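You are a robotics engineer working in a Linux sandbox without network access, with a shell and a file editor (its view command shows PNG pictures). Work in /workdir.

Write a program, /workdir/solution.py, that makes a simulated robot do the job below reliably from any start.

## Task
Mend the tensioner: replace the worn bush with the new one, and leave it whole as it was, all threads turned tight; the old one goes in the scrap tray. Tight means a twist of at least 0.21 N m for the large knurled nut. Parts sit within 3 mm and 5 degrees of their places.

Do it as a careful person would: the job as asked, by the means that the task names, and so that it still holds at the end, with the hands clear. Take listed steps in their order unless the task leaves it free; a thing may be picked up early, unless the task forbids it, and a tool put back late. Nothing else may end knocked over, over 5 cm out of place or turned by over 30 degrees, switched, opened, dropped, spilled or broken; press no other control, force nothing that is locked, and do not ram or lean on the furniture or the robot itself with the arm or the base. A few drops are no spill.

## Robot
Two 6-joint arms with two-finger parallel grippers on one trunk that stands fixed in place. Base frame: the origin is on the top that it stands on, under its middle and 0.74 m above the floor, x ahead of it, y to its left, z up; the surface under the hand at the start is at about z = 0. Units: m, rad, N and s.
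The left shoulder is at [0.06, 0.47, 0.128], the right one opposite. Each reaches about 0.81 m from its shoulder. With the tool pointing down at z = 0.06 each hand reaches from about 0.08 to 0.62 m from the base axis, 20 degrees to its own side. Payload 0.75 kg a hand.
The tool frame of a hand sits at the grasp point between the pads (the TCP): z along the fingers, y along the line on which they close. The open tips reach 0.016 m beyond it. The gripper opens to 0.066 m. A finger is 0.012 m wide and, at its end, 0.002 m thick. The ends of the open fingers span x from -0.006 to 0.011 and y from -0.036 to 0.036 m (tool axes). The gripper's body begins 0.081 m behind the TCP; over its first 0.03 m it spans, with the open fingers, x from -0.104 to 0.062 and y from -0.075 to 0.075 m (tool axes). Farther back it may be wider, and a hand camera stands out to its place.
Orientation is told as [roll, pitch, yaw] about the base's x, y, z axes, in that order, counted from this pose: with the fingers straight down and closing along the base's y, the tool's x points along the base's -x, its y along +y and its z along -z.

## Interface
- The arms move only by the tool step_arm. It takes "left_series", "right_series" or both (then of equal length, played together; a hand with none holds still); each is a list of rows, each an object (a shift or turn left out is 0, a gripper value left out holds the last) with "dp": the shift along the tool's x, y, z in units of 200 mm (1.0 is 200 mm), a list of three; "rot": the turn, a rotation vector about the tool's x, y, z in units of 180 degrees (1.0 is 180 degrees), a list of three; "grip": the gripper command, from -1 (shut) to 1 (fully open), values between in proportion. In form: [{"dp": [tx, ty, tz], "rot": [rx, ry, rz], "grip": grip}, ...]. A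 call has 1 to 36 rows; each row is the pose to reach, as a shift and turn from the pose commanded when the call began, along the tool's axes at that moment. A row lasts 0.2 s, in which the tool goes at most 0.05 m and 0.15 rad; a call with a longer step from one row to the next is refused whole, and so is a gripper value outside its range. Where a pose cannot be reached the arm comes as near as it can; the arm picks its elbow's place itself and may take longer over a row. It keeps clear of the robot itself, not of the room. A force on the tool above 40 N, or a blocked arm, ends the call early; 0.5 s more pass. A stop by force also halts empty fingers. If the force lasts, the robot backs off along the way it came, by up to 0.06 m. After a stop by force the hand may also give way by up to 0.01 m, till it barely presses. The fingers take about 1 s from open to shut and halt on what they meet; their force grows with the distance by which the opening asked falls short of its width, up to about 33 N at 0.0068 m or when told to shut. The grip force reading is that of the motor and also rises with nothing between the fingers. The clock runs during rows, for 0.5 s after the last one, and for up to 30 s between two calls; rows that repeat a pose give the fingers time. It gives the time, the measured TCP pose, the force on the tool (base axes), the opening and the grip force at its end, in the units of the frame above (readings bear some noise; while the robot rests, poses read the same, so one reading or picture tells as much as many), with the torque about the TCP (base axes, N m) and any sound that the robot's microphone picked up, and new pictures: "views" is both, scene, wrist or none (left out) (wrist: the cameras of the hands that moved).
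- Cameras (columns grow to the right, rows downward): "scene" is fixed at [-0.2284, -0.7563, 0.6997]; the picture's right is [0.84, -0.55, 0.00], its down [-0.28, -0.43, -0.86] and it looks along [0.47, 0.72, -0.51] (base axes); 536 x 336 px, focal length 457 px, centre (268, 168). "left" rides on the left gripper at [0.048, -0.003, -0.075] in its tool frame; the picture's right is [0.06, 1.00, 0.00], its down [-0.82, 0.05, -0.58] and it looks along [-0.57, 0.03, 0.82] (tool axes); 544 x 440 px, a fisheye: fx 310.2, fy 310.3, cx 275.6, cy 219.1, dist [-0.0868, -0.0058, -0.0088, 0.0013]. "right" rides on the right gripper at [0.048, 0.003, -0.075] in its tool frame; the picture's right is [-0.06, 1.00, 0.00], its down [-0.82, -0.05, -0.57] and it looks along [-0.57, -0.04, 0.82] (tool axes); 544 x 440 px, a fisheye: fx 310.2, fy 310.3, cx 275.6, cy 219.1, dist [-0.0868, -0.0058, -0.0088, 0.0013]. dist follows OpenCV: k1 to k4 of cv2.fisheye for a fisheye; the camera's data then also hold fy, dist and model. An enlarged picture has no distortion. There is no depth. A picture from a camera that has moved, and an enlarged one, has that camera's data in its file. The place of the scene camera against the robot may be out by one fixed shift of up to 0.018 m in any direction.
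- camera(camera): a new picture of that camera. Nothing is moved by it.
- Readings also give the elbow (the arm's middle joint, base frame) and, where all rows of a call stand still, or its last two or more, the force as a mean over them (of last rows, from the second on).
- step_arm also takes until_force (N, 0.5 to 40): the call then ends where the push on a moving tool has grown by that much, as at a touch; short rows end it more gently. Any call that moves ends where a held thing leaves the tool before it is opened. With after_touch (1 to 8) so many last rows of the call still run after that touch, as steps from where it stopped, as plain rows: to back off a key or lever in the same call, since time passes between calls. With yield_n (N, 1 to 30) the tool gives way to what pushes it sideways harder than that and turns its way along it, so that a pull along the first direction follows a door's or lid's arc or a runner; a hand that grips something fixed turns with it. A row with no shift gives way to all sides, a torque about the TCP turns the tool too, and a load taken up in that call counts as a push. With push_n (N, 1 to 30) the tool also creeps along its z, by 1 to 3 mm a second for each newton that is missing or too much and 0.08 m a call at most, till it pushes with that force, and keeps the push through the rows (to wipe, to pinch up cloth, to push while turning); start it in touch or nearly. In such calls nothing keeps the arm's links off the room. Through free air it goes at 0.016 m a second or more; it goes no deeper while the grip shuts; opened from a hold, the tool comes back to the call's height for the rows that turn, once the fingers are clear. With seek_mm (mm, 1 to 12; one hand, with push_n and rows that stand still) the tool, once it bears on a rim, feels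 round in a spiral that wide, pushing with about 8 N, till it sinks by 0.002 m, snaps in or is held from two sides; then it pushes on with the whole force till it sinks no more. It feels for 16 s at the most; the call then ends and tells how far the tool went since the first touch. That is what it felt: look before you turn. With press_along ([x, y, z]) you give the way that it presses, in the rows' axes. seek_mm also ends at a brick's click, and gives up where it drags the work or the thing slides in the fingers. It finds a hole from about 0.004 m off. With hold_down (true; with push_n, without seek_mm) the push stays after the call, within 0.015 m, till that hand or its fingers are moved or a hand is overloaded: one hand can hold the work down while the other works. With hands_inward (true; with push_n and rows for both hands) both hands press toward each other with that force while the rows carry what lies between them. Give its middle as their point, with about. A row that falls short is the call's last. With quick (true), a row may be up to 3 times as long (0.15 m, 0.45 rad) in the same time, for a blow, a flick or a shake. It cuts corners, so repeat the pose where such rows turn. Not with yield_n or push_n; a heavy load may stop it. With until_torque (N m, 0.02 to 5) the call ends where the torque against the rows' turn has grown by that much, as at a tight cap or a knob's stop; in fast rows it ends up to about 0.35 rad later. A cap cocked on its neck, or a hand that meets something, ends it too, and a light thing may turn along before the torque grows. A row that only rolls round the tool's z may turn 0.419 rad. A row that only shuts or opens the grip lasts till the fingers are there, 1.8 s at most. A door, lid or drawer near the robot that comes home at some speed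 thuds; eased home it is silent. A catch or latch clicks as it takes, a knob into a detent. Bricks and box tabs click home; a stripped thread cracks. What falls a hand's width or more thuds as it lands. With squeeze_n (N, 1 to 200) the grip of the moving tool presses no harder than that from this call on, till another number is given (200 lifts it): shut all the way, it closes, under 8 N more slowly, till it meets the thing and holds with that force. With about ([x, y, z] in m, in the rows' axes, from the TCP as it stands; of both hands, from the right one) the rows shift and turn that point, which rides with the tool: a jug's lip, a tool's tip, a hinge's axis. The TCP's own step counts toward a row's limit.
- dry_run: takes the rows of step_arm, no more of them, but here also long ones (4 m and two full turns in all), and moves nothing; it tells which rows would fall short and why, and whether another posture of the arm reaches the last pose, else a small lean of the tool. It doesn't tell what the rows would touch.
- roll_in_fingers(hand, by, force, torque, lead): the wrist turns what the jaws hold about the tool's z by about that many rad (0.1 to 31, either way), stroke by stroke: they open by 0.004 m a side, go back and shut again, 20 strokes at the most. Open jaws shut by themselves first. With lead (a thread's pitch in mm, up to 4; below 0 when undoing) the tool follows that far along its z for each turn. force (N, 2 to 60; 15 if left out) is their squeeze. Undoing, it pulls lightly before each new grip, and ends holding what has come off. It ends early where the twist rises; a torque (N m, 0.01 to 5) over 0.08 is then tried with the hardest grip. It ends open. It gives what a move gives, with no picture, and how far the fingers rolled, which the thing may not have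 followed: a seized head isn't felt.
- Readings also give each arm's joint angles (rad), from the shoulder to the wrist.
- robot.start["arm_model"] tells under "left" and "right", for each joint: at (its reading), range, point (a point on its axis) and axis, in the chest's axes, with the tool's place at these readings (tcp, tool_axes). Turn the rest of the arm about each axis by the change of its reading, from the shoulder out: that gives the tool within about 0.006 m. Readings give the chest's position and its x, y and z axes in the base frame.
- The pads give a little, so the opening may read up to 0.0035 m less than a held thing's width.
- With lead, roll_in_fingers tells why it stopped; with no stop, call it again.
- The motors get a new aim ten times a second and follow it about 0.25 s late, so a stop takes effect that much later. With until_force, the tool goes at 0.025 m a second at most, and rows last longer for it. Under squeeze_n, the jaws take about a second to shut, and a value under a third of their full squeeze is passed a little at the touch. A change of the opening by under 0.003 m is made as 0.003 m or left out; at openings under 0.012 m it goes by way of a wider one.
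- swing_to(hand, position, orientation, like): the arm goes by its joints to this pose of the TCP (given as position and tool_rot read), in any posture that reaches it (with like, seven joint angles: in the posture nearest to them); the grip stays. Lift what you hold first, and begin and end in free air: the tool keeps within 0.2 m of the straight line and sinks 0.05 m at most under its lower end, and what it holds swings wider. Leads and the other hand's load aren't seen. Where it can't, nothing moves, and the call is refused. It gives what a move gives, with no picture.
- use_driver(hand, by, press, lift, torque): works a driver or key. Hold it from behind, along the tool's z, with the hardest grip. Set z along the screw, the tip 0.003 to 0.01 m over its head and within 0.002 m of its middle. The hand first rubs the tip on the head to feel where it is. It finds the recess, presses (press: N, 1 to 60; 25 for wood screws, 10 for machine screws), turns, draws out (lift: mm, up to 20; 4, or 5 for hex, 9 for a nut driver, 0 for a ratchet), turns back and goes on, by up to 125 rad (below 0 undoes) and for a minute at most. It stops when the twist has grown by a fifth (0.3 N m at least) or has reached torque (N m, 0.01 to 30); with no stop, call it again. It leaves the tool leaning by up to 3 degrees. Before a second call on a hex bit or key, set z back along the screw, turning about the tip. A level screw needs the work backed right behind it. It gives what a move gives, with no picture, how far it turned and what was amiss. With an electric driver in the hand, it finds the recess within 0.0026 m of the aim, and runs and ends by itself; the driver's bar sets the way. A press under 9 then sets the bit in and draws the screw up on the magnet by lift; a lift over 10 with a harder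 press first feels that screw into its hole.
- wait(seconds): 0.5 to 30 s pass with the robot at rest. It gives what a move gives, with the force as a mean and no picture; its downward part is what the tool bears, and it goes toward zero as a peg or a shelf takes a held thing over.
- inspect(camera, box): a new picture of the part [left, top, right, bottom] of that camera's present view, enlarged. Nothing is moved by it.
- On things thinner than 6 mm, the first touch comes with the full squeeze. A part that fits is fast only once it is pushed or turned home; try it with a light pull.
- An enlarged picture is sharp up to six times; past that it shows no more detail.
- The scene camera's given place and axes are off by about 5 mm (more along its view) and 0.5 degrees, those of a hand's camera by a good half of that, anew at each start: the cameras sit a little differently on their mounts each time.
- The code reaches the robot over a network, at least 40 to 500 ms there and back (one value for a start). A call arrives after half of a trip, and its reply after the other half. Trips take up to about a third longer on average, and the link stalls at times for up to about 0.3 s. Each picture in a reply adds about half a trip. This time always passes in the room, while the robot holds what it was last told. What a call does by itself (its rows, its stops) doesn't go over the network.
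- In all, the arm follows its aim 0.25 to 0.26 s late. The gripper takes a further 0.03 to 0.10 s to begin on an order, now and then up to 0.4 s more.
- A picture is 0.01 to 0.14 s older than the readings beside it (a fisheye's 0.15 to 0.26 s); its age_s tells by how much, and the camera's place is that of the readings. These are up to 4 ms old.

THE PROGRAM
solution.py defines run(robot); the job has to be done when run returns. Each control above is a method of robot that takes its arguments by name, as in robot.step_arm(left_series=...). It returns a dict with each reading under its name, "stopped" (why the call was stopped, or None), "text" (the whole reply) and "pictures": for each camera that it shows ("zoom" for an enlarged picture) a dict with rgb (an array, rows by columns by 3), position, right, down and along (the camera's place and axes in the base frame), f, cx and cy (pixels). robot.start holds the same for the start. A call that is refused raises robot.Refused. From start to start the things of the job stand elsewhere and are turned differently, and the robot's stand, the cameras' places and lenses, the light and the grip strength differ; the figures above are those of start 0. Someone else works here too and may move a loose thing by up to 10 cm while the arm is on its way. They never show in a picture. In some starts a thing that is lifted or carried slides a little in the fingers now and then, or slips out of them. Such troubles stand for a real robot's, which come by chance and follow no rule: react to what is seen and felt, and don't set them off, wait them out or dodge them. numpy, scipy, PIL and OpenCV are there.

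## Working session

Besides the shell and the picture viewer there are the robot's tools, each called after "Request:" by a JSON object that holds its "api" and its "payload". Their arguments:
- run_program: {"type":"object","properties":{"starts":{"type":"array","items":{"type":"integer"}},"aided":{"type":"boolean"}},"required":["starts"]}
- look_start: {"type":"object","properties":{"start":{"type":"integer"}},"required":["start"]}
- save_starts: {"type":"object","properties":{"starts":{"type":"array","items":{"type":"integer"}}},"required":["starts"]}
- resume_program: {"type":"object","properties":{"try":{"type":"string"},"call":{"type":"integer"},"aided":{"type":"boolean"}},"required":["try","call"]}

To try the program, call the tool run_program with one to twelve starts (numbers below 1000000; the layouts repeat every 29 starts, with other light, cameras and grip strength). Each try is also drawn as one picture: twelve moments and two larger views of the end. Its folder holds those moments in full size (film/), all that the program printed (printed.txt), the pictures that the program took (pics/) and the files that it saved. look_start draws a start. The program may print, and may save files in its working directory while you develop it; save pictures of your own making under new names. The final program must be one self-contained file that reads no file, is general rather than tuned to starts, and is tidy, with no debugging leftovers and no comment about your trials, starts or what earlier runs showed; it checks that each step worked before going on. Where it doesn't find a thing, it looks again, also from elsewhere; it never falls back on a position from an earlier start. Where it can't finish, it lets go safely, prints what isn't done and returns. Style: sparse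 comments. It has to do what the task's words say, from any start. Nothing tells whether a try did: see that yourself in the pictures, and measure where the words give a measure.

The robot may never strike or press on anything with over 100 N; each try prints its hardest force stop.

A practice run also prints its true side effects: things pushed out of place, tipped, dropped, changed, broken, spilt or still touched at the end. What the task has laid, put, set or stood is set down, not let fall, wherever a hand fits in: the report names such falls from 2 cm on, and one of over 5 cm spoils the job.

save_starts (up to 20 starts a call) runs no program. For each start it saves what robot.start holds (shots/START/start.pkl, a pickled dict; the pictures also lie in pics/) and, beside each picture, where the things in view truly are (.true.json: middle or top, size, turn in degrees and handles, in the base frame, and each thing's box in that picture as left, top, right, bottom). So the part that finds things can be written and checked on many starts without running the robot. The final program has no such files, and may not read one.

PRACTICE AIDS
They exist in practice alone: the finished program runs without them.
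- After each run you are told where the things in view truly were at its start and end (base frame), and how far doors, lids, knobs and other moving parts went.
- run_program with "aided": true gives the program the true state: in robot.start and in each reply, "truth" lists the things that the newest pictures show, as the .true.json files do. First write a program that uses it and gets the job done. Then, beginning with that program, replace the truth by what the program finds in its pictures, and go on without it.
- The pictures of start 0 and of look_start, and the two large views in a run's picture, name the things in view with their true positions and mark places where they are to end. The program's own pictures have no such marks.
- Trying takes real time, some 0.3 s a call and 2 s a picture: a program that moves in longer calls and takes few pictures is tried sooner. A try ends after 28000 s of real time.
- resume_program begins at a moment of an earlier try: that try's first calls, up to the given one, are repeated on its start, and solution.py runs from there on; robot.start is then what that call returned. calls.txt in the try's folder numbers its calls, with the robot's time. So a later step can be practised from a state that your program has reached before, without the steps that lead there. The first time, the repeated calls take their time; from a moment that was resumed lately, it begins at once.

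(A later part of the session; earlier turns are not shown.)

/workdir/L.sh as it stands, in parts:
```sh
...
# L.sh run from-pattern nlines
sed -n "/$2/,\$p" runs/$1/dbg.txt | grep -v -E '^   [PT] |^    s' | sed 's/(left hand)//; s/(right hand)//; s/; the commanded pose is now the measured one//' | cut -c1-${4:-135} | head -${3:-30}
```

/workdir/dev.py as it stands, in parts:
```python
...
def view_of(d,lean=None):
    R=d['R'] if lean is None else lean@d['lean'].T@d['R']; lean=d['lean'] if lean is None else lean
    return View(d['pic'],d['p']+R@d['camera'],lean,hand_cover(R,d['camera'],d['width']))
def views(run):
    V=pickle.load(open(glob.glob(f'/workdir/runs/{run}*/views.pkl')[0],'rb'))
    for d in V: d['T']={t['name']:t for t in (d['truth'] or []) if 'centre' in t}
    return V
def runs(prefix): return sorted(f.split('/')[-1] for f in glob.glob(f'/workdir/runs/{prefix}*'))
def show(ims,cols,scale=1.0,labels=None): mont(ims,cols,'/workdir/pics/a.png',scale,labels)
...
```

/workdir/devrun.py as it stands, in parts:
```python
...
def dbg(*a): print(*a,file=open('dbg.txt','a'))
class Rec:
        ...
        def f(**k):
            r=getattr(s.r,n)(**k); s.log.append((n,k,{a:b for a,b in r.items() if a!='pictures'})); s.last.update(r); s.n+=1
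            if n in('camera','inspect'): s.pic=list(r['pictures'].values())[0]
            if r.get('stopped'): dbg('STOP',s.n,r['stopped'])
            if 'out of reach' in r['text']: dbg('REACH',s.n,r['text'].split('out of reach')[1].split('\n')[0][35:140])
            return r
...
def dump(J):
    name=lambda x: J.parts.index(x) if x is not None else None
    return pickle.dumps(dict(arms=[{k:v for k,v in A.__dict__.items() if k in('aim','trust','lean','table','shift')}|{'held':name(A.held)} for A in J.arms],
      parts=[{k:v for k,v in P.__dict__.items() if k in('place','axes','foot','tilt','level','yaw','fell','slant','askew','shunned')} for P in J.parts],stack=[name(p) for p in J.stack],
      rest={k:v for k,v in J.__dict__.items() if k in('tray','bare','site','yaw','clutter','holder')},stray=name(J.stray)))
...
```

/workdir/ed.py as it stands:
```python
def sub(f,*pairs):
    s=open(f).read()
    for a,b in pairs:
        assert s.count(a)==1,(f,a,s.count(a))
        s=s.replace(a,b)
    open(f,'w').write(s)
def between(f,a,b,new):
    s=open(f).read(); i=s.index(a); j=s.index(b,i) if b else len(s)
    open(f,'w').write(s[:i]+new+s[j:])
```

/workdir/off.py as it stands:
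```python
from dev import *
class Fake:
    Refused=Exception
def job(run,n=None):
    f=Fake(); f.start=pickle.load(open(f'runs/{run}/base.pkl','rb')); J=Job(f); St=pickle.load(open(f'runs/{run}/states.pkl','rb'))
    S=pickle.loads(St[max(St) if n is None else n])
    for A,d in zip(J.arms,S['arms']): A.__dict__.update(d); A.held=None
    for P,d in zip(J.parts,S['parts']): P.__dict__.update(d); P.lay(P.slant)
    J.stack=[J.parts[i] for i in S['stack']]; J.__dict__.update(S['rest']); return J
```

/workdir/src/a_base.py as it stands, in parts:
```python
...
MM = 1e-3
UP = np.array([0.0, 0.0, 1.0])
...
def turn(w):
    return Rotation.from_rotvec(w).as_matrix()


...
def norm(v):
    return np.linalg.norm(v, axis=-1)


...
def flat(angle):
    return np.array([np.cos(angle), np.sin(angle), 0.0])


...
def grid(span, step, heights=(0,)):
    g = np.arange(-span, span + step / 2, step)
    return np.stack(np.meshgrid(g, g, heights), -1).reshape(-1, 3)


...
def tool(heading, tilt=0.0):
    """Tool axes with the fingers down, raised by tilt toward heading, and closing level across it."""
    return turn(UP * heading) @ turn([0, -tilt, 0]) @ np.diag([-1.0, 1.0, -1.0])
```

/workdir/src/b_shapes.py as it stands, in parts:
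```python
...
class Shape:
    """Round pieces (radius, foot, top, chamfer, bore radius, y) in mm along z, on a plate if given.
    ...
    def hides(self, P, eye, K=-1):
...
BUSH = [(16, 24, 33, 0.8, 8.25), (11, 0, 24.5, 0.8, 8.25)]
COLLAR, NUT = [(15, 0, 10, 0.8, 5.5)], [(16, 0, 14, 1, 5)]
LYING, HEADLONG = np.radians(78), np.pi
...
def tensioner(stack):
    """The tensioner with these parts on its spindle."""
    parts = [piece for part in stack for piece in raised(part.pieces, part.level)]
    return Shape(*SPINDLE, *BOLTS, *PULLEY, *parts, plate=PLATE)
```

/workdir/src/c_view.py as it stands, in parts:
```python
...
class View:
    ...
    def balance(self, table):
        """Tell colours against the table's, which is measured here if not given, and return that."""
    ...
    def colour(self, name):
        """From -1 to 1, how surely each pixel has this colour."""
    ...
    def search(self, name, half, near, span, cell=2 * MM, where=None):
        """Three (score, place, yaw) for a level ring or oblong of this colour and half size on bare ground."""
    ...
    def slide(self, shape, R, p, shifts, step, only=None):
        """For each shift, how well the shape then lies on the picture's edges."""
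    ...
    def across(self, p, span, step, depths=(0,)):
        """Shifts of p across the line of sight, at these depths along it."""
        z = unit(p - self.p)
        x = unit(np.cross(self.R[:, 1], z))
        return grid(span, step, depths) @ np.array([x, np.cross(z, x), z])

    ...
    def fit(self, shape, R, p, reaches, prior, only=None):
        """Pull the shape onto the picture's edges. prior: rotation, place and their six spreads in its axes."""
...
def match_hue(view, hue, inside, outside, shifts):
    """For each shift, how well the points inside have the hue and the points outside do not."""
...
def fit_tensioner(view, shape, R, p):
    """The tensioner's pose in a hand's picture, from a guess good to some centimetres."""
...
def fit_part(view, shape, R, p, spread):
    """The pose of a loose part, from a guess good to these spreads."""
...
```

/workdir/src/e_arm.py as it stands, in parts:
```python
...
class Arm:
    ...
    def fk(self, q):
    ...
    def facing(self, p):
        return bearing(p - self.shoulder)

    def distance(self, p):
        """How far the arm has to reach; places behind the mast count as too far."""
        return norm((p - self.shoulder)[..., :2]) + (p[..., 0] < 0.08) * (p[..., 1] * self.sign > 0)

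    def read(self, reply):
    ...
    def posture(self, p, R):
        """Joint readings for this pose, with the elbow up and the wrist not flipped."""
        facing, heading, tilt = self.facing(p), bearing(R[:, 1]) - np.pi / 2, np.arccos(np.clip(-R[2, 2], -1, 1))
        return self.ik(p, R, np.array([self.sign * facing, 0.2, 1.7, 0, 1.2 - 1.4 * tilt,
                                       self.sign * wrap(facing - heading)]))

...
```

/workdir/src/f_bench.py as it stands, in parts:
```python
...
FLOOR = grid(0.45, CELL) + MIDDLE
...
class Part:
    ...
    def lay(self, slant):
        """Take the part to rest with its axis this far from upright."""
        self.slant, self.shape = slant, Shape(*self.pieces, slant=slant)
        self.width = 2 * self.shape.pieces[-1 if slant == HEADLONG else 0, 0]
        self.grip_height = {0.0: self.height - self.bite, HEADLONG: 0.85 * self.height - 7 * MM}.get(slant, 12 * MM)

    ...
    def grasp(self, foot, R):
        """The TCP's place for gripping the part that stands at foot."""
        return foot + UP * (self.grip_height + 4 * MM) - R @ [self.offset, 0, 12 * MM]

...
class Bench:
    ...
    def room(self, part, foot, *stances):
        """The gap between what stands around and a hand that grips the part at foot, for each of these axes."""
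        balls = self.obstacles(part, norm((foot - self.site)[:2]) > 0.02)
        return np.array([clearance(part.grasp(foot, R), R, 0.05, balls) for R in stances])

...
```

```bash
cd /workdir; cat > t13.py <<'E'
from off import *
S=pickle.load(open('side.pkl','rb')); cases=[]; cache={}
class P_: pieces=BUSH; level=0.026
shape=tensioner([P_])
for r,i in S:
    if r not in cache: cache={r:views(r)}; V=cache[r]; tab=view_of([d for d in V if d['side']=='right'][0]).balance(None)
    d=V[i]; sh,R,p,s,vp,vR=d['fits'][0]
    if s<0.38 or norm(vp-p)<0.17: continue
    v=view_of(d); v.balance(tab); cases.append((r[9:],i,v,R,p))
pickle.dump([(a,b,dict(v.__dict__,covers=None),V,R,p) for a,b,v,R,p in cases for V in [None]],open('/tmp/x.pkl','wb'))
def test(f,n=2,sig=0.012):
    rng=np.random.default_rng(0); out=[]; t=time.time()
    for name,i,v,R,p in cases:
        for k in range(n):
            dp=rng.normal(size=3)*sig; dR=turn(rng.normal(size=3)*0.04); c=p+R[:,2]*0.05
            R1,p1,s=f(v,shape,dR@R,c+dp-(dR@R)[:,2]*0.05); out.append((norm(p1+R1[:,2]*.05-c)*1e3,s,norm(dp)*1e3,name,i))
    bad=[o for o in out if o[0]>6]
    print(len(out),'bad',len(bad),'accepted',[('%.0f'%o[0],'%.2f'%o[1],o[3]) for o in bad if o[1]>0.33],'%.2fs'%((time.time()-t)/len(out)))
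def new(view, shape, R, p):
    green, G = view.colour('green'), grid(0.075, 0.0075, [0.012])
    rim = np.maximum(abs(G[:, 0]) - 0.035, abs(G[:, 1]) - 0.06)
    R1, p1 = R, p
    for span, step, yaws in ((0.05, 0.005, [0]), (0.008, 0.002, np.radians([-8, -4, 0, 4, 8]))):
        on = (rim < -MM) & ~shape.hides(G, R.T @ (view.p - p1))
        off = ~on & (rim < 0.012) & (abs(rim) > MM)
        D, Rs = grid(span, step) @ R.T, [R @ turn(UP * yaw) for yaw in yaws]
        score = np.array([match_hue(view, green, G[on] @ r.T + p1, G[off] @ r.T + p1, D) for r in Rs])
        i, j = np.unravel_index(score.argmax(), score.shape)
        R1, p1 = Rs[i], p1 + D[j]
    prior = (R, p, [0.03, 0.03, 0.015, 0.06, 0.06, 0.06])
    R2, p2, _ = view.fit(shape, R1, p1, [6, 4, 2], prior, lambda k: k < 0)
    tries = [(R, p), (R2, p2)]
    for Rs, ps, span, step in ((R, p, 0.03, 2*MM), (R, p, 0.012, 1.5 * MM), (R1, p1, 0.012, 1.5 * MM), (R2, p2, 0.012, 1.5 * MM)):
        D = view.across(ps + UP * 0.05, span, step, np.linspace(-span, span, 5))
        d = D[np.argmax(view.slide(shape, Rs, ps, D, step, lambda k: (k >= 0) & (k != 2) & (k != 3)))]
        tries.append((Rs, ps + d))
    lean = turn(np.cross(R2[:, 2], d) / 0.04)
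    tries.append((lean @ R2, p2 + 0.012 * (R2 - lean @ R2)[:, 2]))
    R1, p1, _ = max((view.fit(shape, *t, [4, 2.5, 1.2], prior) for t in tries), key=lambda f: f[2] - 20*norm(f[1]-p)**2)
    return view.fit(shape, R1, p1, [2, 1, 0.6], prior)
if __name__=='__main__':
    print(len(cases)); test(fit_tensioner); test(new)
E
python3 t13.py
```

```text
33
66 bad 23 accepted [('12', '0.49', '2033'), ('19', '0.39', '2034'), ('37', '0.35', '2040'), ('12', '0.47', '2042'), ('28', '0.37', '2043'), ('88', '0.38', '2054'), ('34', '0.36', '2056'), ('12', '0.40', '2058'), ('67', '0.34', '54'), ('38', '0.39', '58'), ('20', '0.35', '1005'), ('24', '0.41', '1007'), ('11', '0.37', '1008')] 0.29s
66 bad 17 accepted [('12', '0.49', '2033'), ('19', '0.39', '2034'), ('13', '0.35', '2041'), ('11', '0.47', '2042'), ('36', '0.36', '2054'), ('24', '0.33', '2056'), ('12', '0.40', '2058'), ('38', '0.39', '58'), ('24', '0.41', '1007'), ('11', '0.37', '1008')] 0.47s
```

```bash
cd /workdir; cat > t14.py <<'E'
from t13 import *
def make(K,span,step,nd,reaches,nms=0.007,pen=20):
  def new(view, shape, R, p):
    green, G = view.colour('green'), grid(0.075, 0.0075, [0.012])
    rim = np.maximum(abs(G[:, 0]) - 0.035, abs(G[:, 1]) - 0.06)
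    R1, p1 = R, p
    for sp, st, yaws in ((0.05, 0.005, [0]), (0.008, 0.002, np.radians([-8, -4, 0, 4, 8]))):
        on = (rim < -MM) & ~shape.hides(G, R.T @ (view.p - p1))
        off = ~on & (rim < 0.012) & (abs(rim) > MM)
        D, Rs = grid(sp, st) @ R.T, [R @ turn(UP * yaw) for yaw in yaws]
        score = np.array([match_hue(view, green, G[on] @ r.T + p1, G[off] @ r.T + p1, D) for r in Rs])
        i, j = np.unravel_index(score.argmax(), score.shape)
        R1, p1 = Rs[i], p1 + D[j]
    prior = (R, p, [0.03, 0.03, 0.015, 0.06, 0.06, 0.06])
    R2, p2, _ = view.fit(shape, R1, p1, [6, 4, 2], prior, lambda k: k < 0)
    tries = [(R, p), (R2, p2)]; axial=lambda k: (k >= 0) & (k != 2) & (k != 3)
    for Rs, ps in ((R, p), (R1, p1), (R2, p2)):
        D = view.across(ps + UP * 0.05, 0.012, 1.5*MM, np.linspace(-.012, .012, 5))
        d = D[np.argmax(view.slide(shape, Rs, ps, D, 1.5*MM, axial))]
        tries.append((Rs, ps + d))
    lean = turn(np.cross(R2[:, 2], d) / 0.04)
    tries.append((lean @ R2, p2 + 0.012 * (R2 - lean @ R2)[:, 2]))
    D = view.across(p + UP * 0.05, span, step, np.linspace(-span, span, nd)); sc=view.slide(shape, R, p, D, step, axial)
    for _ in range(K):
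        d=D[sc.argmax()]; tries.append((R,p+d)); sc[norm(D-d)<nms]=-1
    fits=[view.fit(shape, *t, reaches, prior) for t in tries]
    R1, p1, _ = max(fits, key=lambda f: f[2] - pen*norm(f[1]-p)**2)
    return view.fit(shape, R1, p1, [2, 1, 0.6], prior)
  return new
def test(f,n=2,sig=0.012):
    rng=np.random.default_rng(0); out=[]; t=time.time()
    for name,i,v,R,p,s0 in C:
        for k in range(n):
            dp=rng.normal(size=3)*sig; dR=turn(rng.normal(size=3)*0.04); c=p+R[:,2]*0.05
            R1,p1,s=f(v,shape,dR@R,c+dp-(dR@R)[:,2]*0.05); out.append((norm(p1+R1[:,2]*.05-c)*1e3,s,norm(dp)*1e3,name,s0))
    bad=[o for o in out if o[0]>6]
    print(len(out),'bad',len(bad),'acc',['%.0f %.2f/%.2f'%(o[0],o[1],o[4]) for o in bad if o[1]>0.33],'%.2fs'%((time.time()-t)/len(out)))
f=make(12,0.03,2*MM,7,[4,2.5,1.2]); C=[]
for name,i,v,R,p in cases:
    R,p,s=f(v,shape,R,p); C.append((name,i,v,R,p,s))
if __name__=='__main__':
  test(make(6,0.03,2*MM,7,[4,2.5,1.2]))
  test(make(12,0.032,2*MM,7,[4,2.5,1.2],0.011))
  test(make(12,0.033,3*MM,7,[6,4,2.5,1.2],0.012))
E
python3 t14.py
```

```text
66 bad 10 acc ['19 0.35/0.42', '9 0.38/0.42', '6 0.42/0.49', '12 0.40/0.48', '7 0.43/0.47', '9 0.41/0.47', '12 0.36/0.44'] 0.60s
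66 bad 6 acc ['25 0.40/0.42', '9 0.38/0.42', '6 0.39/0.43', '33 0.34/0.38', '21 0.40/0.47'] 0.78s
66 bad 5 acc ['9 0.38/0.42', '9 0.38/0.42', '7 0.43/0.47', '64 0.39/0.38', '8 0.41/0.47'] 0.81s
```

```bash
cd /workdir; cat > e2.py <<'E'
from ed import *
between('src/c_view.py',"    tries = []\n    for Rs, ps in ((R, p), (R1","def fit_part(",'''
    def likely(R, p, span, step, depths, count):
        D = view.across(p + UP * 0.05, span, step, np.linspace(-span, span, depths))
        score = view.slide(shape, R, p, D, step, lambda k: (k >= 0) & (k != 2) & (k != 3))
        for _ in range(count):
            d = D[score.argmax()]
            score[norm(D - d) < 0.012] = -1
            yield R, p + d

    def merit(fit):
        return fit[2] - 20 * norm(fit[1] - p) ** 2
    tries = [t for start in ((R, p), (R1, p1), (R2, p2)) for t in likely(*start, 0.012, 1.5 * MM, 5, 1)]
    lean = turn(np.cross(R2[:, 2], tries[-1][1] - p2) / 0.04)
    tries += [(R, p), (R2, p2), (lean @ R2, p2 + 0.012 * (R2 - lean @ R2)[:, 2])]
    fits = [view.fit(shape, *t, [4, 2.5, 1.2], prior) for t in tries]
    if max(map(merit, fits)) < 0.52:
        fits += [view.fit(shape, *t, [6, 4, 2.5, 1.2], prior) for t in likely(R, p, 0.033, 3 * MM, 7, 12)]
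    return view.fit(shape, *max(fits, key=merit)[:2], [2, 1, 0.6], prior)


''')
E
python3 e2.py; cat > t15.py <<'E'
from t14 import *
test(fit_tensioner); test(fit_tensioner,2,0.005)
V=views('043_start2054'); tab=view_of([d for d in V if d['side']=='right'][0]).balance(None); J=job('043_start2054')
for i in (28,33,37):
    v=view_of(V[i]); v.balance(tab); R,p,s=fit_tensioner(v,shape,turn(UP*J.yaw),J.site); print(i,'%.2f'%s,(p+R[:,2]*.06-J.site-UP*.06)*1e3)
sc=[]
for i,d in enumerate(V):
    if d['side']=='left' and d.get('fits') and len(d['fits'][0][0]['pieces'])>6 and len(sc)<25:
        sh,R,p,s,vp,vR=d['fits'][0]; S_=Shape(*NUT); S_.__dict__.update(sh); v=view_of(d); v.balance(None); sc.append('%.2f/%.2f'%(s,v.fit(S_,R,p,[4,2.5,1.2],(R,p,[.03,.03,.015,.06,.06,.06]))[2]))
print(*sc)
E
python3 t15.py
```

```text
66 bad 5 acc ['9 0.38/0.42', '7 0.43/0.47', '65 0.38/0.38', '8 0.41/0.47'] 0.66s
66 bad 3 acc ['6 0.36/0.42', '11 0.42/0.48', '10 0.41/0.47'] 0.67s
28 0.43 [14.86  0.17 12.75]
33 0.38 [15.3  4.5 11.6]
37 0.44 [15.56  0.42 13.2 ]
0.63/0.63 0.54/0.54 0.51/0.51 0.53/0.53 0.51/0.50 0.50/0.50 0.53/0.53 0.52/0.52 0.47/0.47 0.46/0.45 0.61/0.48 0.63/0.48 0.62/0.45 0.60/0.44 0.50/0.50 0.60/0.46 0.58/0.44 0.56/0.45 0.56/0.46 0.49/0.49 0.46/0.46 0.47/0.47 0.50/0.51
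```

```bash
cd /workdir; cat > t12.py <<'E'
from off import *
L=pickle.load(open('runs/043_start2054/log.pkl','rb')); J=job('043_start2054')
for i in (450,451,452,453,540,541,542,575,576,577,578):
    n,k,r=L[i]
    if n=='step_arm': print(i,list(k),len(list(k.values())[0]),*[(np.array(r[s+'_position'])*1e3,np.round(np.degrees(r[s+'_tool_rot']))) for s in ('left','right')],np.array(r['right_elbow'])*1e3,r['left_wrist_force'])
E
python3 t12.py; grep -n -B3 -A8 'beside' runs/043_start2054/dbg.txt | tail -14 | cut -c1-140
```

```text
450 ['right_series'] 1 (array([284.2, 314.7, 297.3]), array([ -3.,  -1., -34.])) (array([66.9, 85.7, 58. ]), array([ -1., -73., 155.])) [ 152. -226.  288.] [-2.1, 1.1, -2.0]
451 ['right_series'] 4 (array([284.2, 314.7, 297.3]), array([ -3.,  -1., -34.])) (array([67. , 85.9, 57.8]), array([ -1., -73., 155.])) [ 152. -226.  288.] [-1.7, -0.1, -0.4]
452 ['left_series'] 23 (array([120.5,  96.1, 176.4]), array([   3.,    2., -160.])) (array([66.8, 85.1, 52.8]), array([-19., -72., 174.])) [ 152.9 -225.   286.1] [-1.5, 5.5, -3.0]
453 ['left_series'] 5 (array([112.9,  83.9, 174.1]), array([   6.,    2., -166.])) (array([66.2, 85.2, 50. ]), array([ -35.,  -68., -168.])) [ 151.9 -225.1  286. ] [-0.3, 4.2, 1.0]
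540 ['right_series'] 4 (array([285.3, 316. , 299.3]), array([ -2.,  -0., -34.])) (array([67.9, 85.2, 56.8]), array([ -2., -74., 156.])) [ 154.1 -226.1  287. ] [-1.0, -0.2, -0.5]
541 ['left_series'] 22 (array([118.2,  93.9, 175.1]), array([   4.,    2., -160.])) (array([68.4, 84.9, 55.7]), array([-19., -73., 174.])) [ 154.1 -226.1  287. ] [-0.2, 4.1, 2.9]
542 ['left_series'] 4 (array([116.8,  87.8, 175.9]), array([   5.,    2., -165.])) (array([67.4, 85.3, 57.1]), array([ -29.,  -72., -176.])) [ 152.8 -226.1  286.7] [-0.9, 5.1, 2.2]
575 ['right_series'] 4 (array([286.4, 317.8, 296.5]), array([ -3.,  -1., -34.])) (array([71.2, 84.6, 59.3]), array([ -6., -75., 160.])) [ 156.  -226.2  286. ] [-0.3, 0.4, -0.7]
576 ['left_series'] 22 (array([ 52.1,  80.8, 149.5]), array([   2.,   -0., -177.])) (array([71.2, 84.6, 59.3]), array([ -6., -75., 160.])) [ 156.  -226.2  286. ] [0.4, -2.2, 3.8]
577 ['left_series'] 1 (array([ 52.1,  80.8, 149.2]), array([   2.,    0., -178.])) (array([71.2, 84.6, 59.3]), array([ -6., -75., 160.])) [ 156.  -226.2  286. ] [1.2, -1.2, 3.7]
349-   T v44 2 0.48 d [-0.22 -1.6   1.13] [1.05 0.31 3.29]
--
357-   T v47 2 0.42 d [-0.34 -6.84  2.96] [ 0.54  2.73 -0.01]
358-   T v48 2 0.36 d [-0.98  1.15  1.48] [ 0.76 -1.4  -1.06]
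359- goto True [ 0.12 -0.97 -2.29] r #571 t841 p[75.8 64.6 48.9] w66.0 F[ 4.4  8.4 -5.7] T[0.06 0.15 0.22]
360: beside 29
361-   T v49 2 0.52 d [-0.06  0.3  -1.68] [0.33 0.42 2.02]
362- goto True [ 2.09  0.21 -2.1 ] l #579 t856 p[ 53.4  80.7 106.8] w45.9 F[ 0.  -1.9  3.5] T[ 0.22 -0.08  0.  ]
363-   T v50 2 0.47 d [-0.63  0.41  0.91] [-0.27  0.12  0.05]
364-   T v51 2 0.46 d [-0.17 -0.33  0.72] [-0.26  0.01  0.23]
365- close worn bush True l #584 t861 p[47.3 80.9 67.8] w30.9 F[-0.2  0.7  5.4] T[-0.1   0.   -0.03]
366-    s2 f6 [ 0.13 -0.57  0.81] foot26.8 [  1.   -1.6 -19.3] -0.19
367-    s2 f8 [0.27 0.75 2.79] foot28.8 [ -0.1   0.8 -14.8] 0.27
368-    s2 f8 [-0.02 -0.33  4.52] foot30.5 [  1.1  -3.7 -19.3] -0.19
```

```bash
cd /workdir; cat > t12.py <<'E'
from off import *
ims=[];lab=[]
for r in runs('043')[::2]+['043_start2054']:
    J=job(r,None); part=J.nut; part.lay(HEADLONG); part.place=None
    im=np.dstack([J.bare*np.uint8(120)]*3); n=0
    for arm in J.arms:
      for i in np.flatnonzero((arm.distance(FLOOR)>0.29)&(arm.distance(FLOOR)<0.45)&J.bare.ravel())[::9]:
        p=FLOOR[i]; a=arm.facing(p)+np.pi/2
        g=J.room(part,p,*[tool(y,t) for y in (a,a+np.pi) for t in (-np.pi/4,np.pi/4)]).min()
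        im.reshape(-1,3)[i]=(0,255,0) if g>0.025 else (0,255,255) if g>0.012 else (0,0,255)
    for c in J.clutter: im.reshape(-1,3)[norm(FLOOR[:,:2]-c[:2]).argmin()]=(255,0,0)
    ims.append(cv2.resize(im[::-1].copy(),None,fx=1.6,fy=1.6,interpolation=0)); lab.append(r[9:])
show(ims,4,1.0,lab)
E
python3 t12.py
```

```text
(no output)
```

View /workdir/pics/a.png

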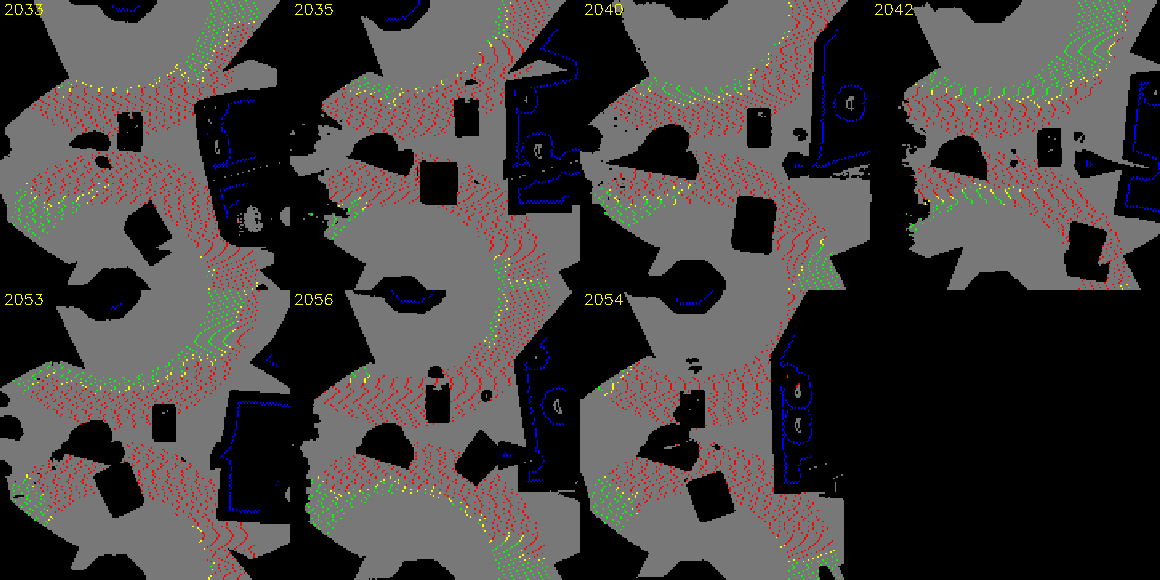

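```bash
cd /workdir; cat > t12.py <<'E'
from off import *
ims=[];lab=[]
for r in ['043_start2034','043_start2041','043_start2043','043_start2035','043_start2040','043_start2056','043_start2039','043_start2054']:
    J=job(r,None); part=J.nut; part.lay(HEADLONG); part.place=None
    im=np.dstack([J.bare*np.uint8(120)]*3); n=0
    for arm in J.arms:
      for i in np.flatnonzero((arm.distance(FLOOR)>0.2)&(arm.distance(FLOOR)<0.45)&J.bare.ravel()&(FLOOR[:,0]>-0.02))[::13]:
        p=FLOOR[i]
        g=max(J.room(part,p,*[tool(y,t) for y in (a,a+np.pi) for t in (-np.pi/4,np.pi/4)]).min() for a in arm.facing(p)+np.pi/2+np.array([-.4,0,.4]))
        im.reshape(-1,3)[i]=(0,255,0) if g>0.025 else (0,255,255) if g>0.012 else (0,0,255)
    for c in J.clutter: im.reshape(-1,3)[norm(FLOOR[:,:2]-c[:2]).argmin()]=(255,0,0)
    ims.append(cv2.resize(im[::-1].copy(),None,fx=1.6,fy=1.6,interpolation=0)); lab.append(r[9:])
show(ims,4,1.0,lab)
A=J.left
for d in (0.21,0.3,0.42):
  p=A.shoulder+flat(-1.0)*d
  for off in (-.4,0,.4):
    out=[]
    for t in (-np.pi/4,np.pi/4):
        R=tool(-1+np.pi/2+off,t); q=A.posture(part.grasp(p,R),R); out+=[np.round(np.degrees(q)).astype(int),'%.0f'%(1e3*norm(A.fk(q)[0]-part.grasp(p,R)))]
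    print(d,off,*out)
E
python3 t12.py
```

```text
0.21 -0.4 [ 29  13 132  29  73  19] 0 [100   1 153 -54  57 154] 0
0.21 0 [ 20   9 141  41  66  23] 0 [ 93   7 142 -40  65 156] 0
0.21 0.4 [ 13   3 152  54  59  25] 0 [ 85  12 133 -29  72 159] 0
0.3 -0.4 [ 35  24 114  33  78  27] 0 [ 87  10 138 -60  55 144] 0
0.3 0 [ 30  18 125  45  68  32] 0 [ 84  17 125 -44  67 146] 0
0.3 0.4 [ 26  12 137  60  57  35] 0 [ 78  23 114 -31  77 151] 0
0.42 -0.4 [41 40 82 35 89 38] 0 [ 78  24 113 -58  56 129] 0
0.42 0 [37 32 98 46 74 45] 0 [ 77  31  98 -44  72 133] 0
0.42 0.4 [ 36  25 113  60  58  49] 0 [ 73  39  83 -33  88 140] 0
```

View /workdir/pics/a.png

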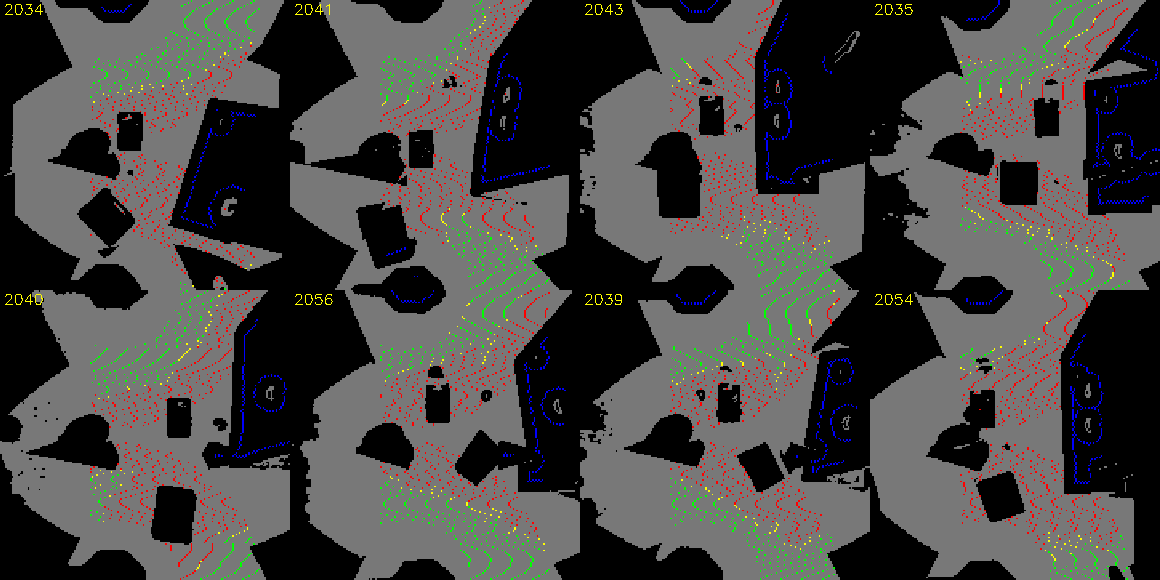

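```bash
cd /workdir; echo 2034; grep -B200 'FAILED 411' runs/043_start2034/dbg.txt | sed -n '/close new bush/,$p' | grep -v '^   P' | cut -c1-100 | awk '/^    s/{printf "%s ", $0 ~ /foot/ ? substr($0, index($0,"foot"), 8) : ""; next} {print}' | tail -32;  echo 2042; grep -E '^(  feel| gauge|## )' runs/043_start2042/dbg.txt | tr '\n' ';'; echo; echo 2043; grep -B5 -A2 STOP runs/043_start2043/dbg.txt | grep -v torque | head -9 | cut -c1-140
```

```text
2034
  tray True [  48.   -226.      3.95]
  tray True [  45.   -225.      3.95]
  held [ 1.19 -0.4  41.67] [-0.19  0.22  0.  ] []
foot16.2 foot12.4 foot8.8  foot6.6  foot6.3  foot6.3   set [ 0.05 -0.22  0.  ] r #296 t383 p[  44.4 -222.5   94.2] w48.1 F[-0.1  0.8 -5.6] T[ 0.3  -0.03  
  tray True [  45.   -225.      3.95]
  sight v55 worn bush True [  44.89 -223.55    6.26] [ 1.83 -2.81 -0.08]  0.58
===== fit_bush call 300 t 387.6
  sight v56 new bush True [181.69 167.11  -0.05] [0.34 1.86 0.2 ]  0.51
  sight v57 new bush True [182.03 168.97   0.15] [-1.2   0.52 -0.15]  0.58
  sight v58 new bush True [180.83 169.49   0.  ] [0.02 0.26 0.21]  0.61
 close new bush True l #310 t398 p[181.5 167.9  41.5] w31.0 F[-0.7  2.9  4.2] T[-0.23 -0.16 -0.01]
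  held [ 2.28  0.4  41.1 ] [-0.11 -0.52  0.  ] []
  held [ 2.4   0.34 41.07] [-0.12 -0.47  0.  ] []
   T v61 0 0.56 d [-0.5  -3.33 -1.5 ] [ 3.44  0.34 -0.9 ]
   T v62 0 0.57 d [-0.44  1.93  5.74] [-2.53 -1.46  0.95]
  held [ 2.81  0.3  41.03] [-0.07  0.48 -0.  ] []
   T v64 0 0.56 d [-0.73  0.9  -1.7 ] [ 0.48 -0.73 -0.48]
foot60.0 foot57.9 foot56.6 foot56.7 foot56.3 foot59.7 foot62.9 foot64.7   held [ 3.15  0.31 40.96] [-0.05  1.16 -0.  ] []
   T v66 0 0.55 d [ 0.88 -0.52 -3.04] [ 1.07  1.52 -0.27]
foot60.1 foot59.8 foot59.6 foot59.6 foot62.9 foot63.4   held [ 3.53  0.26 40.89] [-0.05  1.93 -0.  ] []
   T v68 0 0.54 d [-0.66  0.32  0.85] [-0.18 -0.73 -0.15]
foot61.0 foot59.0 foot59.2 foot58.9 foot59.1 foot62.4 foot63.1   held [ 3.77  0.29 40.84] [-0.06  2.34 -0.  ] []
   T v70 0 0.59 d [ 0.07  0.13 -1.07] [-0.13 -1.9   0.88]
foot60.3 foot60.2 foot59.5 foot59.5 foot62.2 foot64.2   held [ 6.93  0.38 40.39] [-0.15  8.26  0.01] []
   T v72 0 0.56 d [ 0.11 -0.09 -0.49] [ 0.32  0.2  -0.21]
foot61.3 foot60.4 foot60.0 foot59.9 foot60.9 foot63.8   held [ 9.91  0.45 39.59] [-0.26 13.97  0.02] []
   T v74 0 0.56 d [0.46 0.62 1.2 ] [-0.33  1.76 -0.35]
foot60.5 foot59.3 foot59.5 foot59.5 foot61.2 foot63.2   held [12.53  0.59 38.62] [-0.56 19.15  0.07] []
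   T v76 0 0.57 d [-0.    0.73  1.86] [-0.23 -0.87  0.34]
foot59.7 foot58.4 foot58.4 foot58.1 foot60.4 foot61.9 foot65.9   held [13.1   0.6  38.25] [-0.68 20.34  0.09] []
   T v78 0 0.52 d [ 0.43  0.11 -0.1 ] [-1.24 -0.47 -0.16]
foot59.3 foot58.6 foot58.1 foot57.8 foot62.8 foot64.3 ## FAILED 411 the new bush does not go on
2042
  feel 81 -> 78.1;  feel 60 -> 58.4;  feel 50 -> 49.2; gauge new bush 26.2;  feel 70 -> 68.8;  feel 50 -> 49.3; gauge collar 59.5;## twist 0.37;  feel 84 -> 86.3;  feel 50 -> 49.7; gauge nut 72.6;## FAILED 609 the nut jams before it is down;## twist 0.36;  feel 84 -> 83.2;  feel 50 -> 49.5; gauge nut 69.7;
2043
    s-2 f-14 [  2.   -15.27 -16.12]  [ 0.5 -1.2 19.1] 0.18
    s-2 f-16 [  4.57 -13.33 -16.83]  [ 0.   3.9 25.2] -0.19
    s-2 f-16 [ -0.63 -14.76 -26.83]  [-1.4 -4.   7.9] 0.12
    s-2 f-16 [  4.2  -15.12 -27.25]  [ 1.7 -5.8 22. ] -0.18
    s-2 f-18 [  1.68 -18.3  -27.6 ]  [  0.7 -11.   25. ] 0.04
STOP 339 stopped in row 3 (left hand): the force on the tool passed its limit at 40 N (the readings are from after the stop); the commanded 
 goto False [  1.06 -14.7    1.01] l #339 t532 p[114.9  73.5  70.5] w24.9 F[ 0.5 -3.3 -2.1] T[0.15 0.14 0.08]
STOP 341 stopped in row 1 (left hand): the held thing left the tool; the commanded pose is now the measured one
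 goto False [  1.08 -16.5    2.15] l #341 t535 p[114.9  71.7  71.6] w22.2 F[ 0.5 -1.8 -0.4] T[0.1  0.1  0.01]
```

```bash
cd /workdir; sed -n '/===== scrap_bush/,/===== fit_collar/p' runs/043_start2040/dbg.txt | grep -E '^(=====|##|STOP|REACH| gauge| set| close|  held)' | sed 's/(left hand)//; s/(right hand)//; s/; the commanded pose is now the measured one//' | cut -c1-110 | head -50; grep -E 'FAILED|=====' runs/043_start2040/dbg.txt
```

```text
===== scrap_bush call 203 t 281.3
 close worn bush True r #216 t298 p[177.2 -37.1  48.8] w30.9 F[1.2 3.9 0.4] T[ 0.3  -0.06 -0.01]
  held [ 1.23 -0.12 39.5 ] [-0.14  0.85 -0.  ] []
  held [ 1.34 -0.02 39.61] [-0.07  0.97 -0.  ] []
 set [ 0.24 -0.23  0.01] r #233 t315 p[ 238.6 -224.3   98. ] w47.7 F[ 0.2  0.7 -4.9] T[ 0.17 -0.17 -0.02]
===== fit_bush call 237 t 319.1
 close new bush True l #248 t333 p[372.9  34.9  47.5] w31.0 F[-6.   7.3  0.9] T[-0.08 -0.18 -0.02]
STOP 249 stopped in row 4 : the held thing left the tool
## FAILED 249 the new bush slipped out of the fingers
## found new bush [374.58  35.98   3.4 ] 0.0 
 close new bush True l #268 t363 p[371.8  36.2  46.1] w31.0 F[-5.1  6.7  1.4] T[ 0.02 -0.16 -0.01]
  held [ 2.98 -0.18 42.43] [0.13 0.55 0.  ] []
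STOP 272 stopped in row 11 : the held thing left the tool
## FAILED 272 the new bush slipped out of the fingers
 gauge new bush 17.6
## found new bush [202.43 212.33   5.84] 78.0 
 close new bush True l #334 t440 p[199.8 205.8  31.3] w31.0 F[ 1.2 -2.7  0.7] T[-0.16 -0.15  0.  ]
  held [ 1.93 -0.08 28.82] [   0.48    0.05 -179.92] []
  held [ 1.78 -0.   29.1 ] [ -0.28  -0.03 179.99] []
 set [0.02 0.15 0.  ] l #350 t457 p[ 25.7 139.5  76.9] w48.1 F[ 0.1 -0.3 -5.3] T[-0.19  0.04  0.04]
## stand_up new bush [ 23.61 143.05   3.59] 78.0 173
 close new bush True l #365 t474 p[ 24.1 150.1  23. ] w31.1 F[2.6 4.6 1. ] T[0.05 0.01 0.04]
  held [-7.8   0.3  23.58] [ -0.33 -35.79   0.2 ] []
  held [21.19  0.35 31.01] [-0.52 42.26  0.  ] []
 set [0.03 0.15 0.  ] l #381 t493 p[ 35.6 146.6  97.3] w48.0 F[-1.1  0.  -4.9] T[-0.15 -0.06  0.16]
## stand_up new bush [ 29.74 147.54  12.92] 0.0 175
 close new bush True l #395 t511 p[ 31.2 158.9  48.8] w30.9 F[-1.  -6.1  0.3] T[ 0.12 -0.04 -0.07]
  held [ 2.58  0.01 45.24] [-0.07  2.95  0.01] []
STOP 399 stopped in row 9 : the held thing left the tool
## FAILED 399 the new bush slipped out of the fingers
 gauge new bush 16.8
## found new bush [246.02 274.22   2.43] 78.0 
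 close new bush True l #465 t594 p[238.8 272.7  23.8] w31.1 F[ 1.1 -2.2  3.5] T[ 0.03 -0.04  0.  ]
  held [-7.45 -0.17 24.58] [  0.22 -37.23  -0.21] []
  held [21.28 -0.3  32.87] [ 0.52 40.93 -0.1 ] []
 set [0.24 0.28 0.  ] l #482 t613 p[242.5 286.7  94.9] w48.1 F[ 0.7  0.3 -5. ] T[-0.01 -0.04  0.03]
## stand_up new bush [241.63 280.4   10.4 ] 0.0 -113
 close new bush True l #496 t631 p[229.1 288.2  42. ] w31.1 F[0.  0.7 5.2] T[ 0.1   0.15 -0.01]
  held [ 1.19  0.16 40.43] [-0.16 -1.26  0.  ] []
  held [ 1.2   0.11 40.39] [-0.24 -1.24  0.  ] []
  held [ 1.31  0.15 40.4 ] [-0.28 -1.09 -0.  ] []
 gauge new bush 26.8
===== fit_collar call 566 t 712.1
===== look_round call 0 t 0.0
===== take_off_nut call 9 t 16.0
===== take_off_collar call 85 t 138.1
===== take_out_bush call 121 t 174.3
===== scrap_bush call 203 t 281.3
===== fit_bush call 237 t 319.1
## FAILED 249 the new bush slipped out of the fingers
## FAILED 272 the new bush slipped out of the fingers
## FAILED 399 the new bush slipped out of the fingers
===== fit_collar call 566 t 712.1
===== fit_nut call 660 t 803.9
===== end 802 1002.2
```

```bash
cd /workdir; sed -n '/===== fit_nut/,$p' runs/043_start2042/dbg.txt | grep -E '^( roll[0-9]|##|  feel)' | grep -v roll0.04 | sed -E 's/stopped in row.*one/STOP/; s/w3.*T/T/' | cut -c1-90 | head -24; sed -n '/===== fit_bush/,/===== fit_collar/p' runs/043_start2043/dbg.txt | grep -v '^   P' | sed -n '/feel 81/,/gauge/p' | cut -c1-100 | head -40
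```

```text
 roll5.40 False l #437 t597 p[255.2 -10.8  98.6] T[-0.16  0.11  0.07] lag-8
 roll5.40 False l #444 t611 p[254.5 -10.   97.3] T[-0.3   0.09  0.04] lag-9
 roll5.40 False l #453 t626 p[254.7 -10.   96.7] T[0.19 0.04 0.01] lag-3
 roll5.40 False l #461 t641 p[254.6 -10.1  95. ] T[-0.15  0.23  0.05] lag-14
 roll5.40 False l #470 t658 p[254.5 -10.2  94.2] T[-0.19  0.18  0.08] lag-10
 roll5.30 False l #479 t674 p[254.2  -9.7  91.9] T[-0.01  0.17  0.08] lag-10
 roll3.40 False l #486 t692 p[254.6 -12.4  90.4] T[-0.19  0.23  0.06] lag-5
 roll3.40 STOP l #494 t709 p[256.  -11.1  92.5] T[-0.06 -0.08 -0.3 ] lag0
## twist 0.37
  feel 84 -> 86.3
  feel 50 -> 49.7
 roll5.40 False l #536 t774 p[255.5 -11.1  94.2] w47.8 F[ 0.2 -0.1 -1.8] T[-0.02 -0.06 -0.
 roll5.40 False l #544 t788 p[256.3 -11.8  98.8] w48.1 F[-0.8  2.3 -0.7] T[-0.1  -0.16 -0.
 roll5.40 False l #550 t800 p[255.9 -11.4  98.2] w48.1 F[-1.5  3.3 -3.1] T[-0.13 -0.14  0.
 roll5.40 False l #560 t817 p[256.1 -10.5 104.1] w47.6 F[ 0.  -0.5 -0.2] T[-0.1  -0.04  0.
 roll5.40 False l #571 t835 p[256.2 -10.1 103.1] w48.1 F[ 2.8 -9.5  1.2] T[ 0.16  0.04 -0.
 roll5.40 False l #584 t855 p[255.8 -10.2 107.6] w48.1 F[-0.9  2.9 -1. ] T[-0.01 -0.1   0.
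## FAILED 609 the nut jams before it is down
 roll5.40 False l #656 t945 p[254.8 -10.5  99.1] T[-0.02  0.21  0.07] lag-12
 roll5.40 False l #671 t967 p[254.1  -9.6  95. ] T[0.07 0.07 0.08] lag-8
 roll5.40 False l #679 t982 p[254.5 -10.3  95.5] T[-0.06  0.34  0.08] lag-14
 roll5.40 False l #688 t998 p[254.4  -9.8  93.1] T[0.2  0.17 0.03] lag-9
 roll5.40 False l #696 t1014 p[254.3  -9.9  93.6] T[0.1  0.13 0.02] lag-4
 roll5.30 False l #703 t1027 p[254.1  -9.9  92.4] T[-0.37 -0.06  0.03] lag-7
  feel 81 -> 78.9
    s-2 f-6 [ 0.71 -0.6  -0.9 ]  [ 0.1  1.7 12.1] 0.04
    s-2 f-6 [-0.42 -1.98 -2.73]  [-1.2  0.  12. ] 0.09
    s-2 f-6 [ 1.65 -3.01 -3.59]  [ 0.4  3.  11.8] -0.09
    s-2 f-6 [-0.23 -4.21 -3.45]  [-0.5  0.7 12.3] 0.16
    s-2 f-8 [ 2.16 -5.01 -4.3 ]  [ 1.5 -0.3 16.1] -0.06
    s-2 f-8 [-0.13 -6.52 -4.74]  [-0.3 -4.8 15.9] 0.17
    s-2 f-10 [ 2.72 -6.76 -6.82]  [ 0.6 -0.4 15.2] -0.09
    s-2 f-10 [ 0.06 -8.01 -8.3 ]  [-1.3 -0.4 17.6] 0.12
    s-2 f-10 [ 3.11 -7.85 -9.25]  [ 0.9 -2.9 17.5] -0.1
    s-2 f-10 [  0.66  -8.48 -10.15]  [ 0.1 -1.4 15.7] 0.12
    s-2 f-10 [  3.19  -8.58 -10.71]  [ 1.6 -1.4 15.4] -0.1
    s-2 f-10 [  0.39  -9.53 -11.81]  [-0.8 -3.1 16.9] 0.2
    s-2 f-10 [  3.14 -10.32 -12.68]  [ 0.9 -1.8 17.1] -0.05
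    s-2 f-10 [  1.02 -11.66 -13.15]  [-1.2 -3.7 17.3] 0.08
    s-2 f-12 [  3.77 -12.37 -13.6 ]  [ 1.9 -1.8 18.3] -0.08
    s-2 f-14 [  1.02 -13.81 -14.47]  [ 0.1 -2.8 22.6] 0.12
    s-2 f-14 [  4.7  -12.32 -16.06]  [ 2.2 -0.4 23.9] -0.07
    s-2 f-14 [  2.   -15.27 -16.12]  [ 0.5 -1.2 19.1] 0.18
    s-2 f-16 [  4.57 -13.33 -16.83]  [ 0.   3.9 25.2] -0.19
    s-2 f-16 [ -0.63 -14.76 -26.83]  [-1.4 -4.   7.9] 0.12
    s-2 f-16 [  4.2  -15.12 -27.25]  [ 1.7 -5.8 22. ] -0.18
    s-2 f-18 [  1.68 -18.3  -27.6 ]  [  0.7 -11.   25. ] 0.04
STOP 339 stopped in row 3 (left hand): the force on the tool passed its limit at 40 N (the readings 
 goto False [  1.06 -14.7    1.01] l #339 t532 p[114.9  73.5  70.5] w24.9 F[ 0.5 -3.3 -2.1] T[0.15 0
STOP 341 stopped in row 1 (left hand): the held thing left the tool; the commanded pose is now the m
 goto False [  1.08 -16.5    2.15] l #341 t535 p[114.9  71.7  71.6] w22.2 F[ 0.5 -1.8 -0.4] T[0.1  0
    s-3 f-0 [ 0.31 -2.43 -0.07]  [ 0.1 -2.9  2.6] 0.0
    s-3 f-2 [ 0.25 -2.4  -1.16]  [-0.9  0.3  3.3] 0.02
  feel 51 -> 56.9
    s-3 f-0 [ 0.06 -0.08 -2.89]  [1.2 0.3 9.3] 0.05
    s-3 f-0 [ 0.13 -0.24 -3.05]  [-0.2 -0.9 14.5] 0.09
    s-3 f-2 [ 0.15 -0.37 -2.92]  [ 0.1  1.9 17.4] 0.07
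  feel 50 -> 51.2
 gauge new bush 22.8
```

```bash
cd /workdir; cat > t16.py <<'E'
import re,glob,sys
import numpy as np
for r in sorted(sum((glob.glob('runs/%s*'%p) for p in sys.argv[1:]),[])):
    t=open(r+'/dbg.txt').read(); out=[]
    for step,entry in (('fit_bush',60),('fit_collar',87),('fit_nut',87)):
        m=re.search(r'===== %s(.*?)(  feel| roll|=====|FAILED.*go on)'%step,t,re.S)
        if not m: continue
        groups=re.findall(r'((?:    s-\d f-?\d+ .*foot.*\n)+)',m[1]); ends=[float(re.findall(r'foot([-\d.]+)',g)[-1]) for g in groups]
        ends=[e for e in ends if e>30]; out.append(step[4:7]+' '+' '.join('%.0f'%e for e in ends))
    z=re.findall(r'feel 50 -> ([\d.]+)',t)
    if out: print(r[14:],' | '.join(out),'  pulley',*z)
E
python3 t16.py 034 043 038_start1007
```

```text
1001 bus 59 60 51 | col 60 | nut 79 78   pulley 50.7 50.6 51.0 49.8
1002 bus 58 50 | col 59 | nut 82 78   pulley 49.6 50.4 49.7
43 bus 43 | col 58 | nut 83 78 78   pulley 50.9 48.4 50.3
47 bus 58 47 | col 58 | nut 80 78   pulley 49.7 49.4 50.4
54 bus 44 | col 59 | nut 78 78   pulley 51.2 51.4 50.0
58 bus 49 | col 58 | nut 81 78   pulley 50.7 49.1 49.9
1007 bus 43 | col 60 | nut 80 78   pulley 51.4 51.0 49.8
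2033 bus 48 | col 59 | nut 78 78   pulley 50.3 49.9 50.5
2034 bus 56 60 59 60 60 60 58 58 | col 60 | nut 79 78   pulley 51.0 49.9 50.1 49.9
2035 bus 44 | col 60 | nut 82 78   pulley 50.3 51.2 49.3
2039 bus 46 | col 84 59 | nut 77 78   pulley 51.4 50.5 50.7
2040 bus  | col 86 60 | nut 83 79 78   pulley 51.6 50.1 52.1 51.4 51.1
2041 bus 42 | col 59 | nut 77 78   pulley 50.2 49.8 50.0
2042 bus 48 | col 59 | nut 82 78   pulley 49.2 49.3 49.7 49.5
2043 bus 46 | col 85 60 | nut 78 78   pulley 51.2 50.5 50.0
2053 bus 58 46 | col 88 85 59 | nut 88 88 82 78   pulley 50.1 50.2 50.0
2054 bus 62 53 | col 59 | nut 73 78   pulley 50.5 51.9 50.8 61.7
2056 bus 53 | col 59 | nut 79 78   pulley 49.8 50.2 49.8
2058 bus 49 | col 86 86 60 | nut 82 78   pulley 50.6 50.7 51.5 50.5
```

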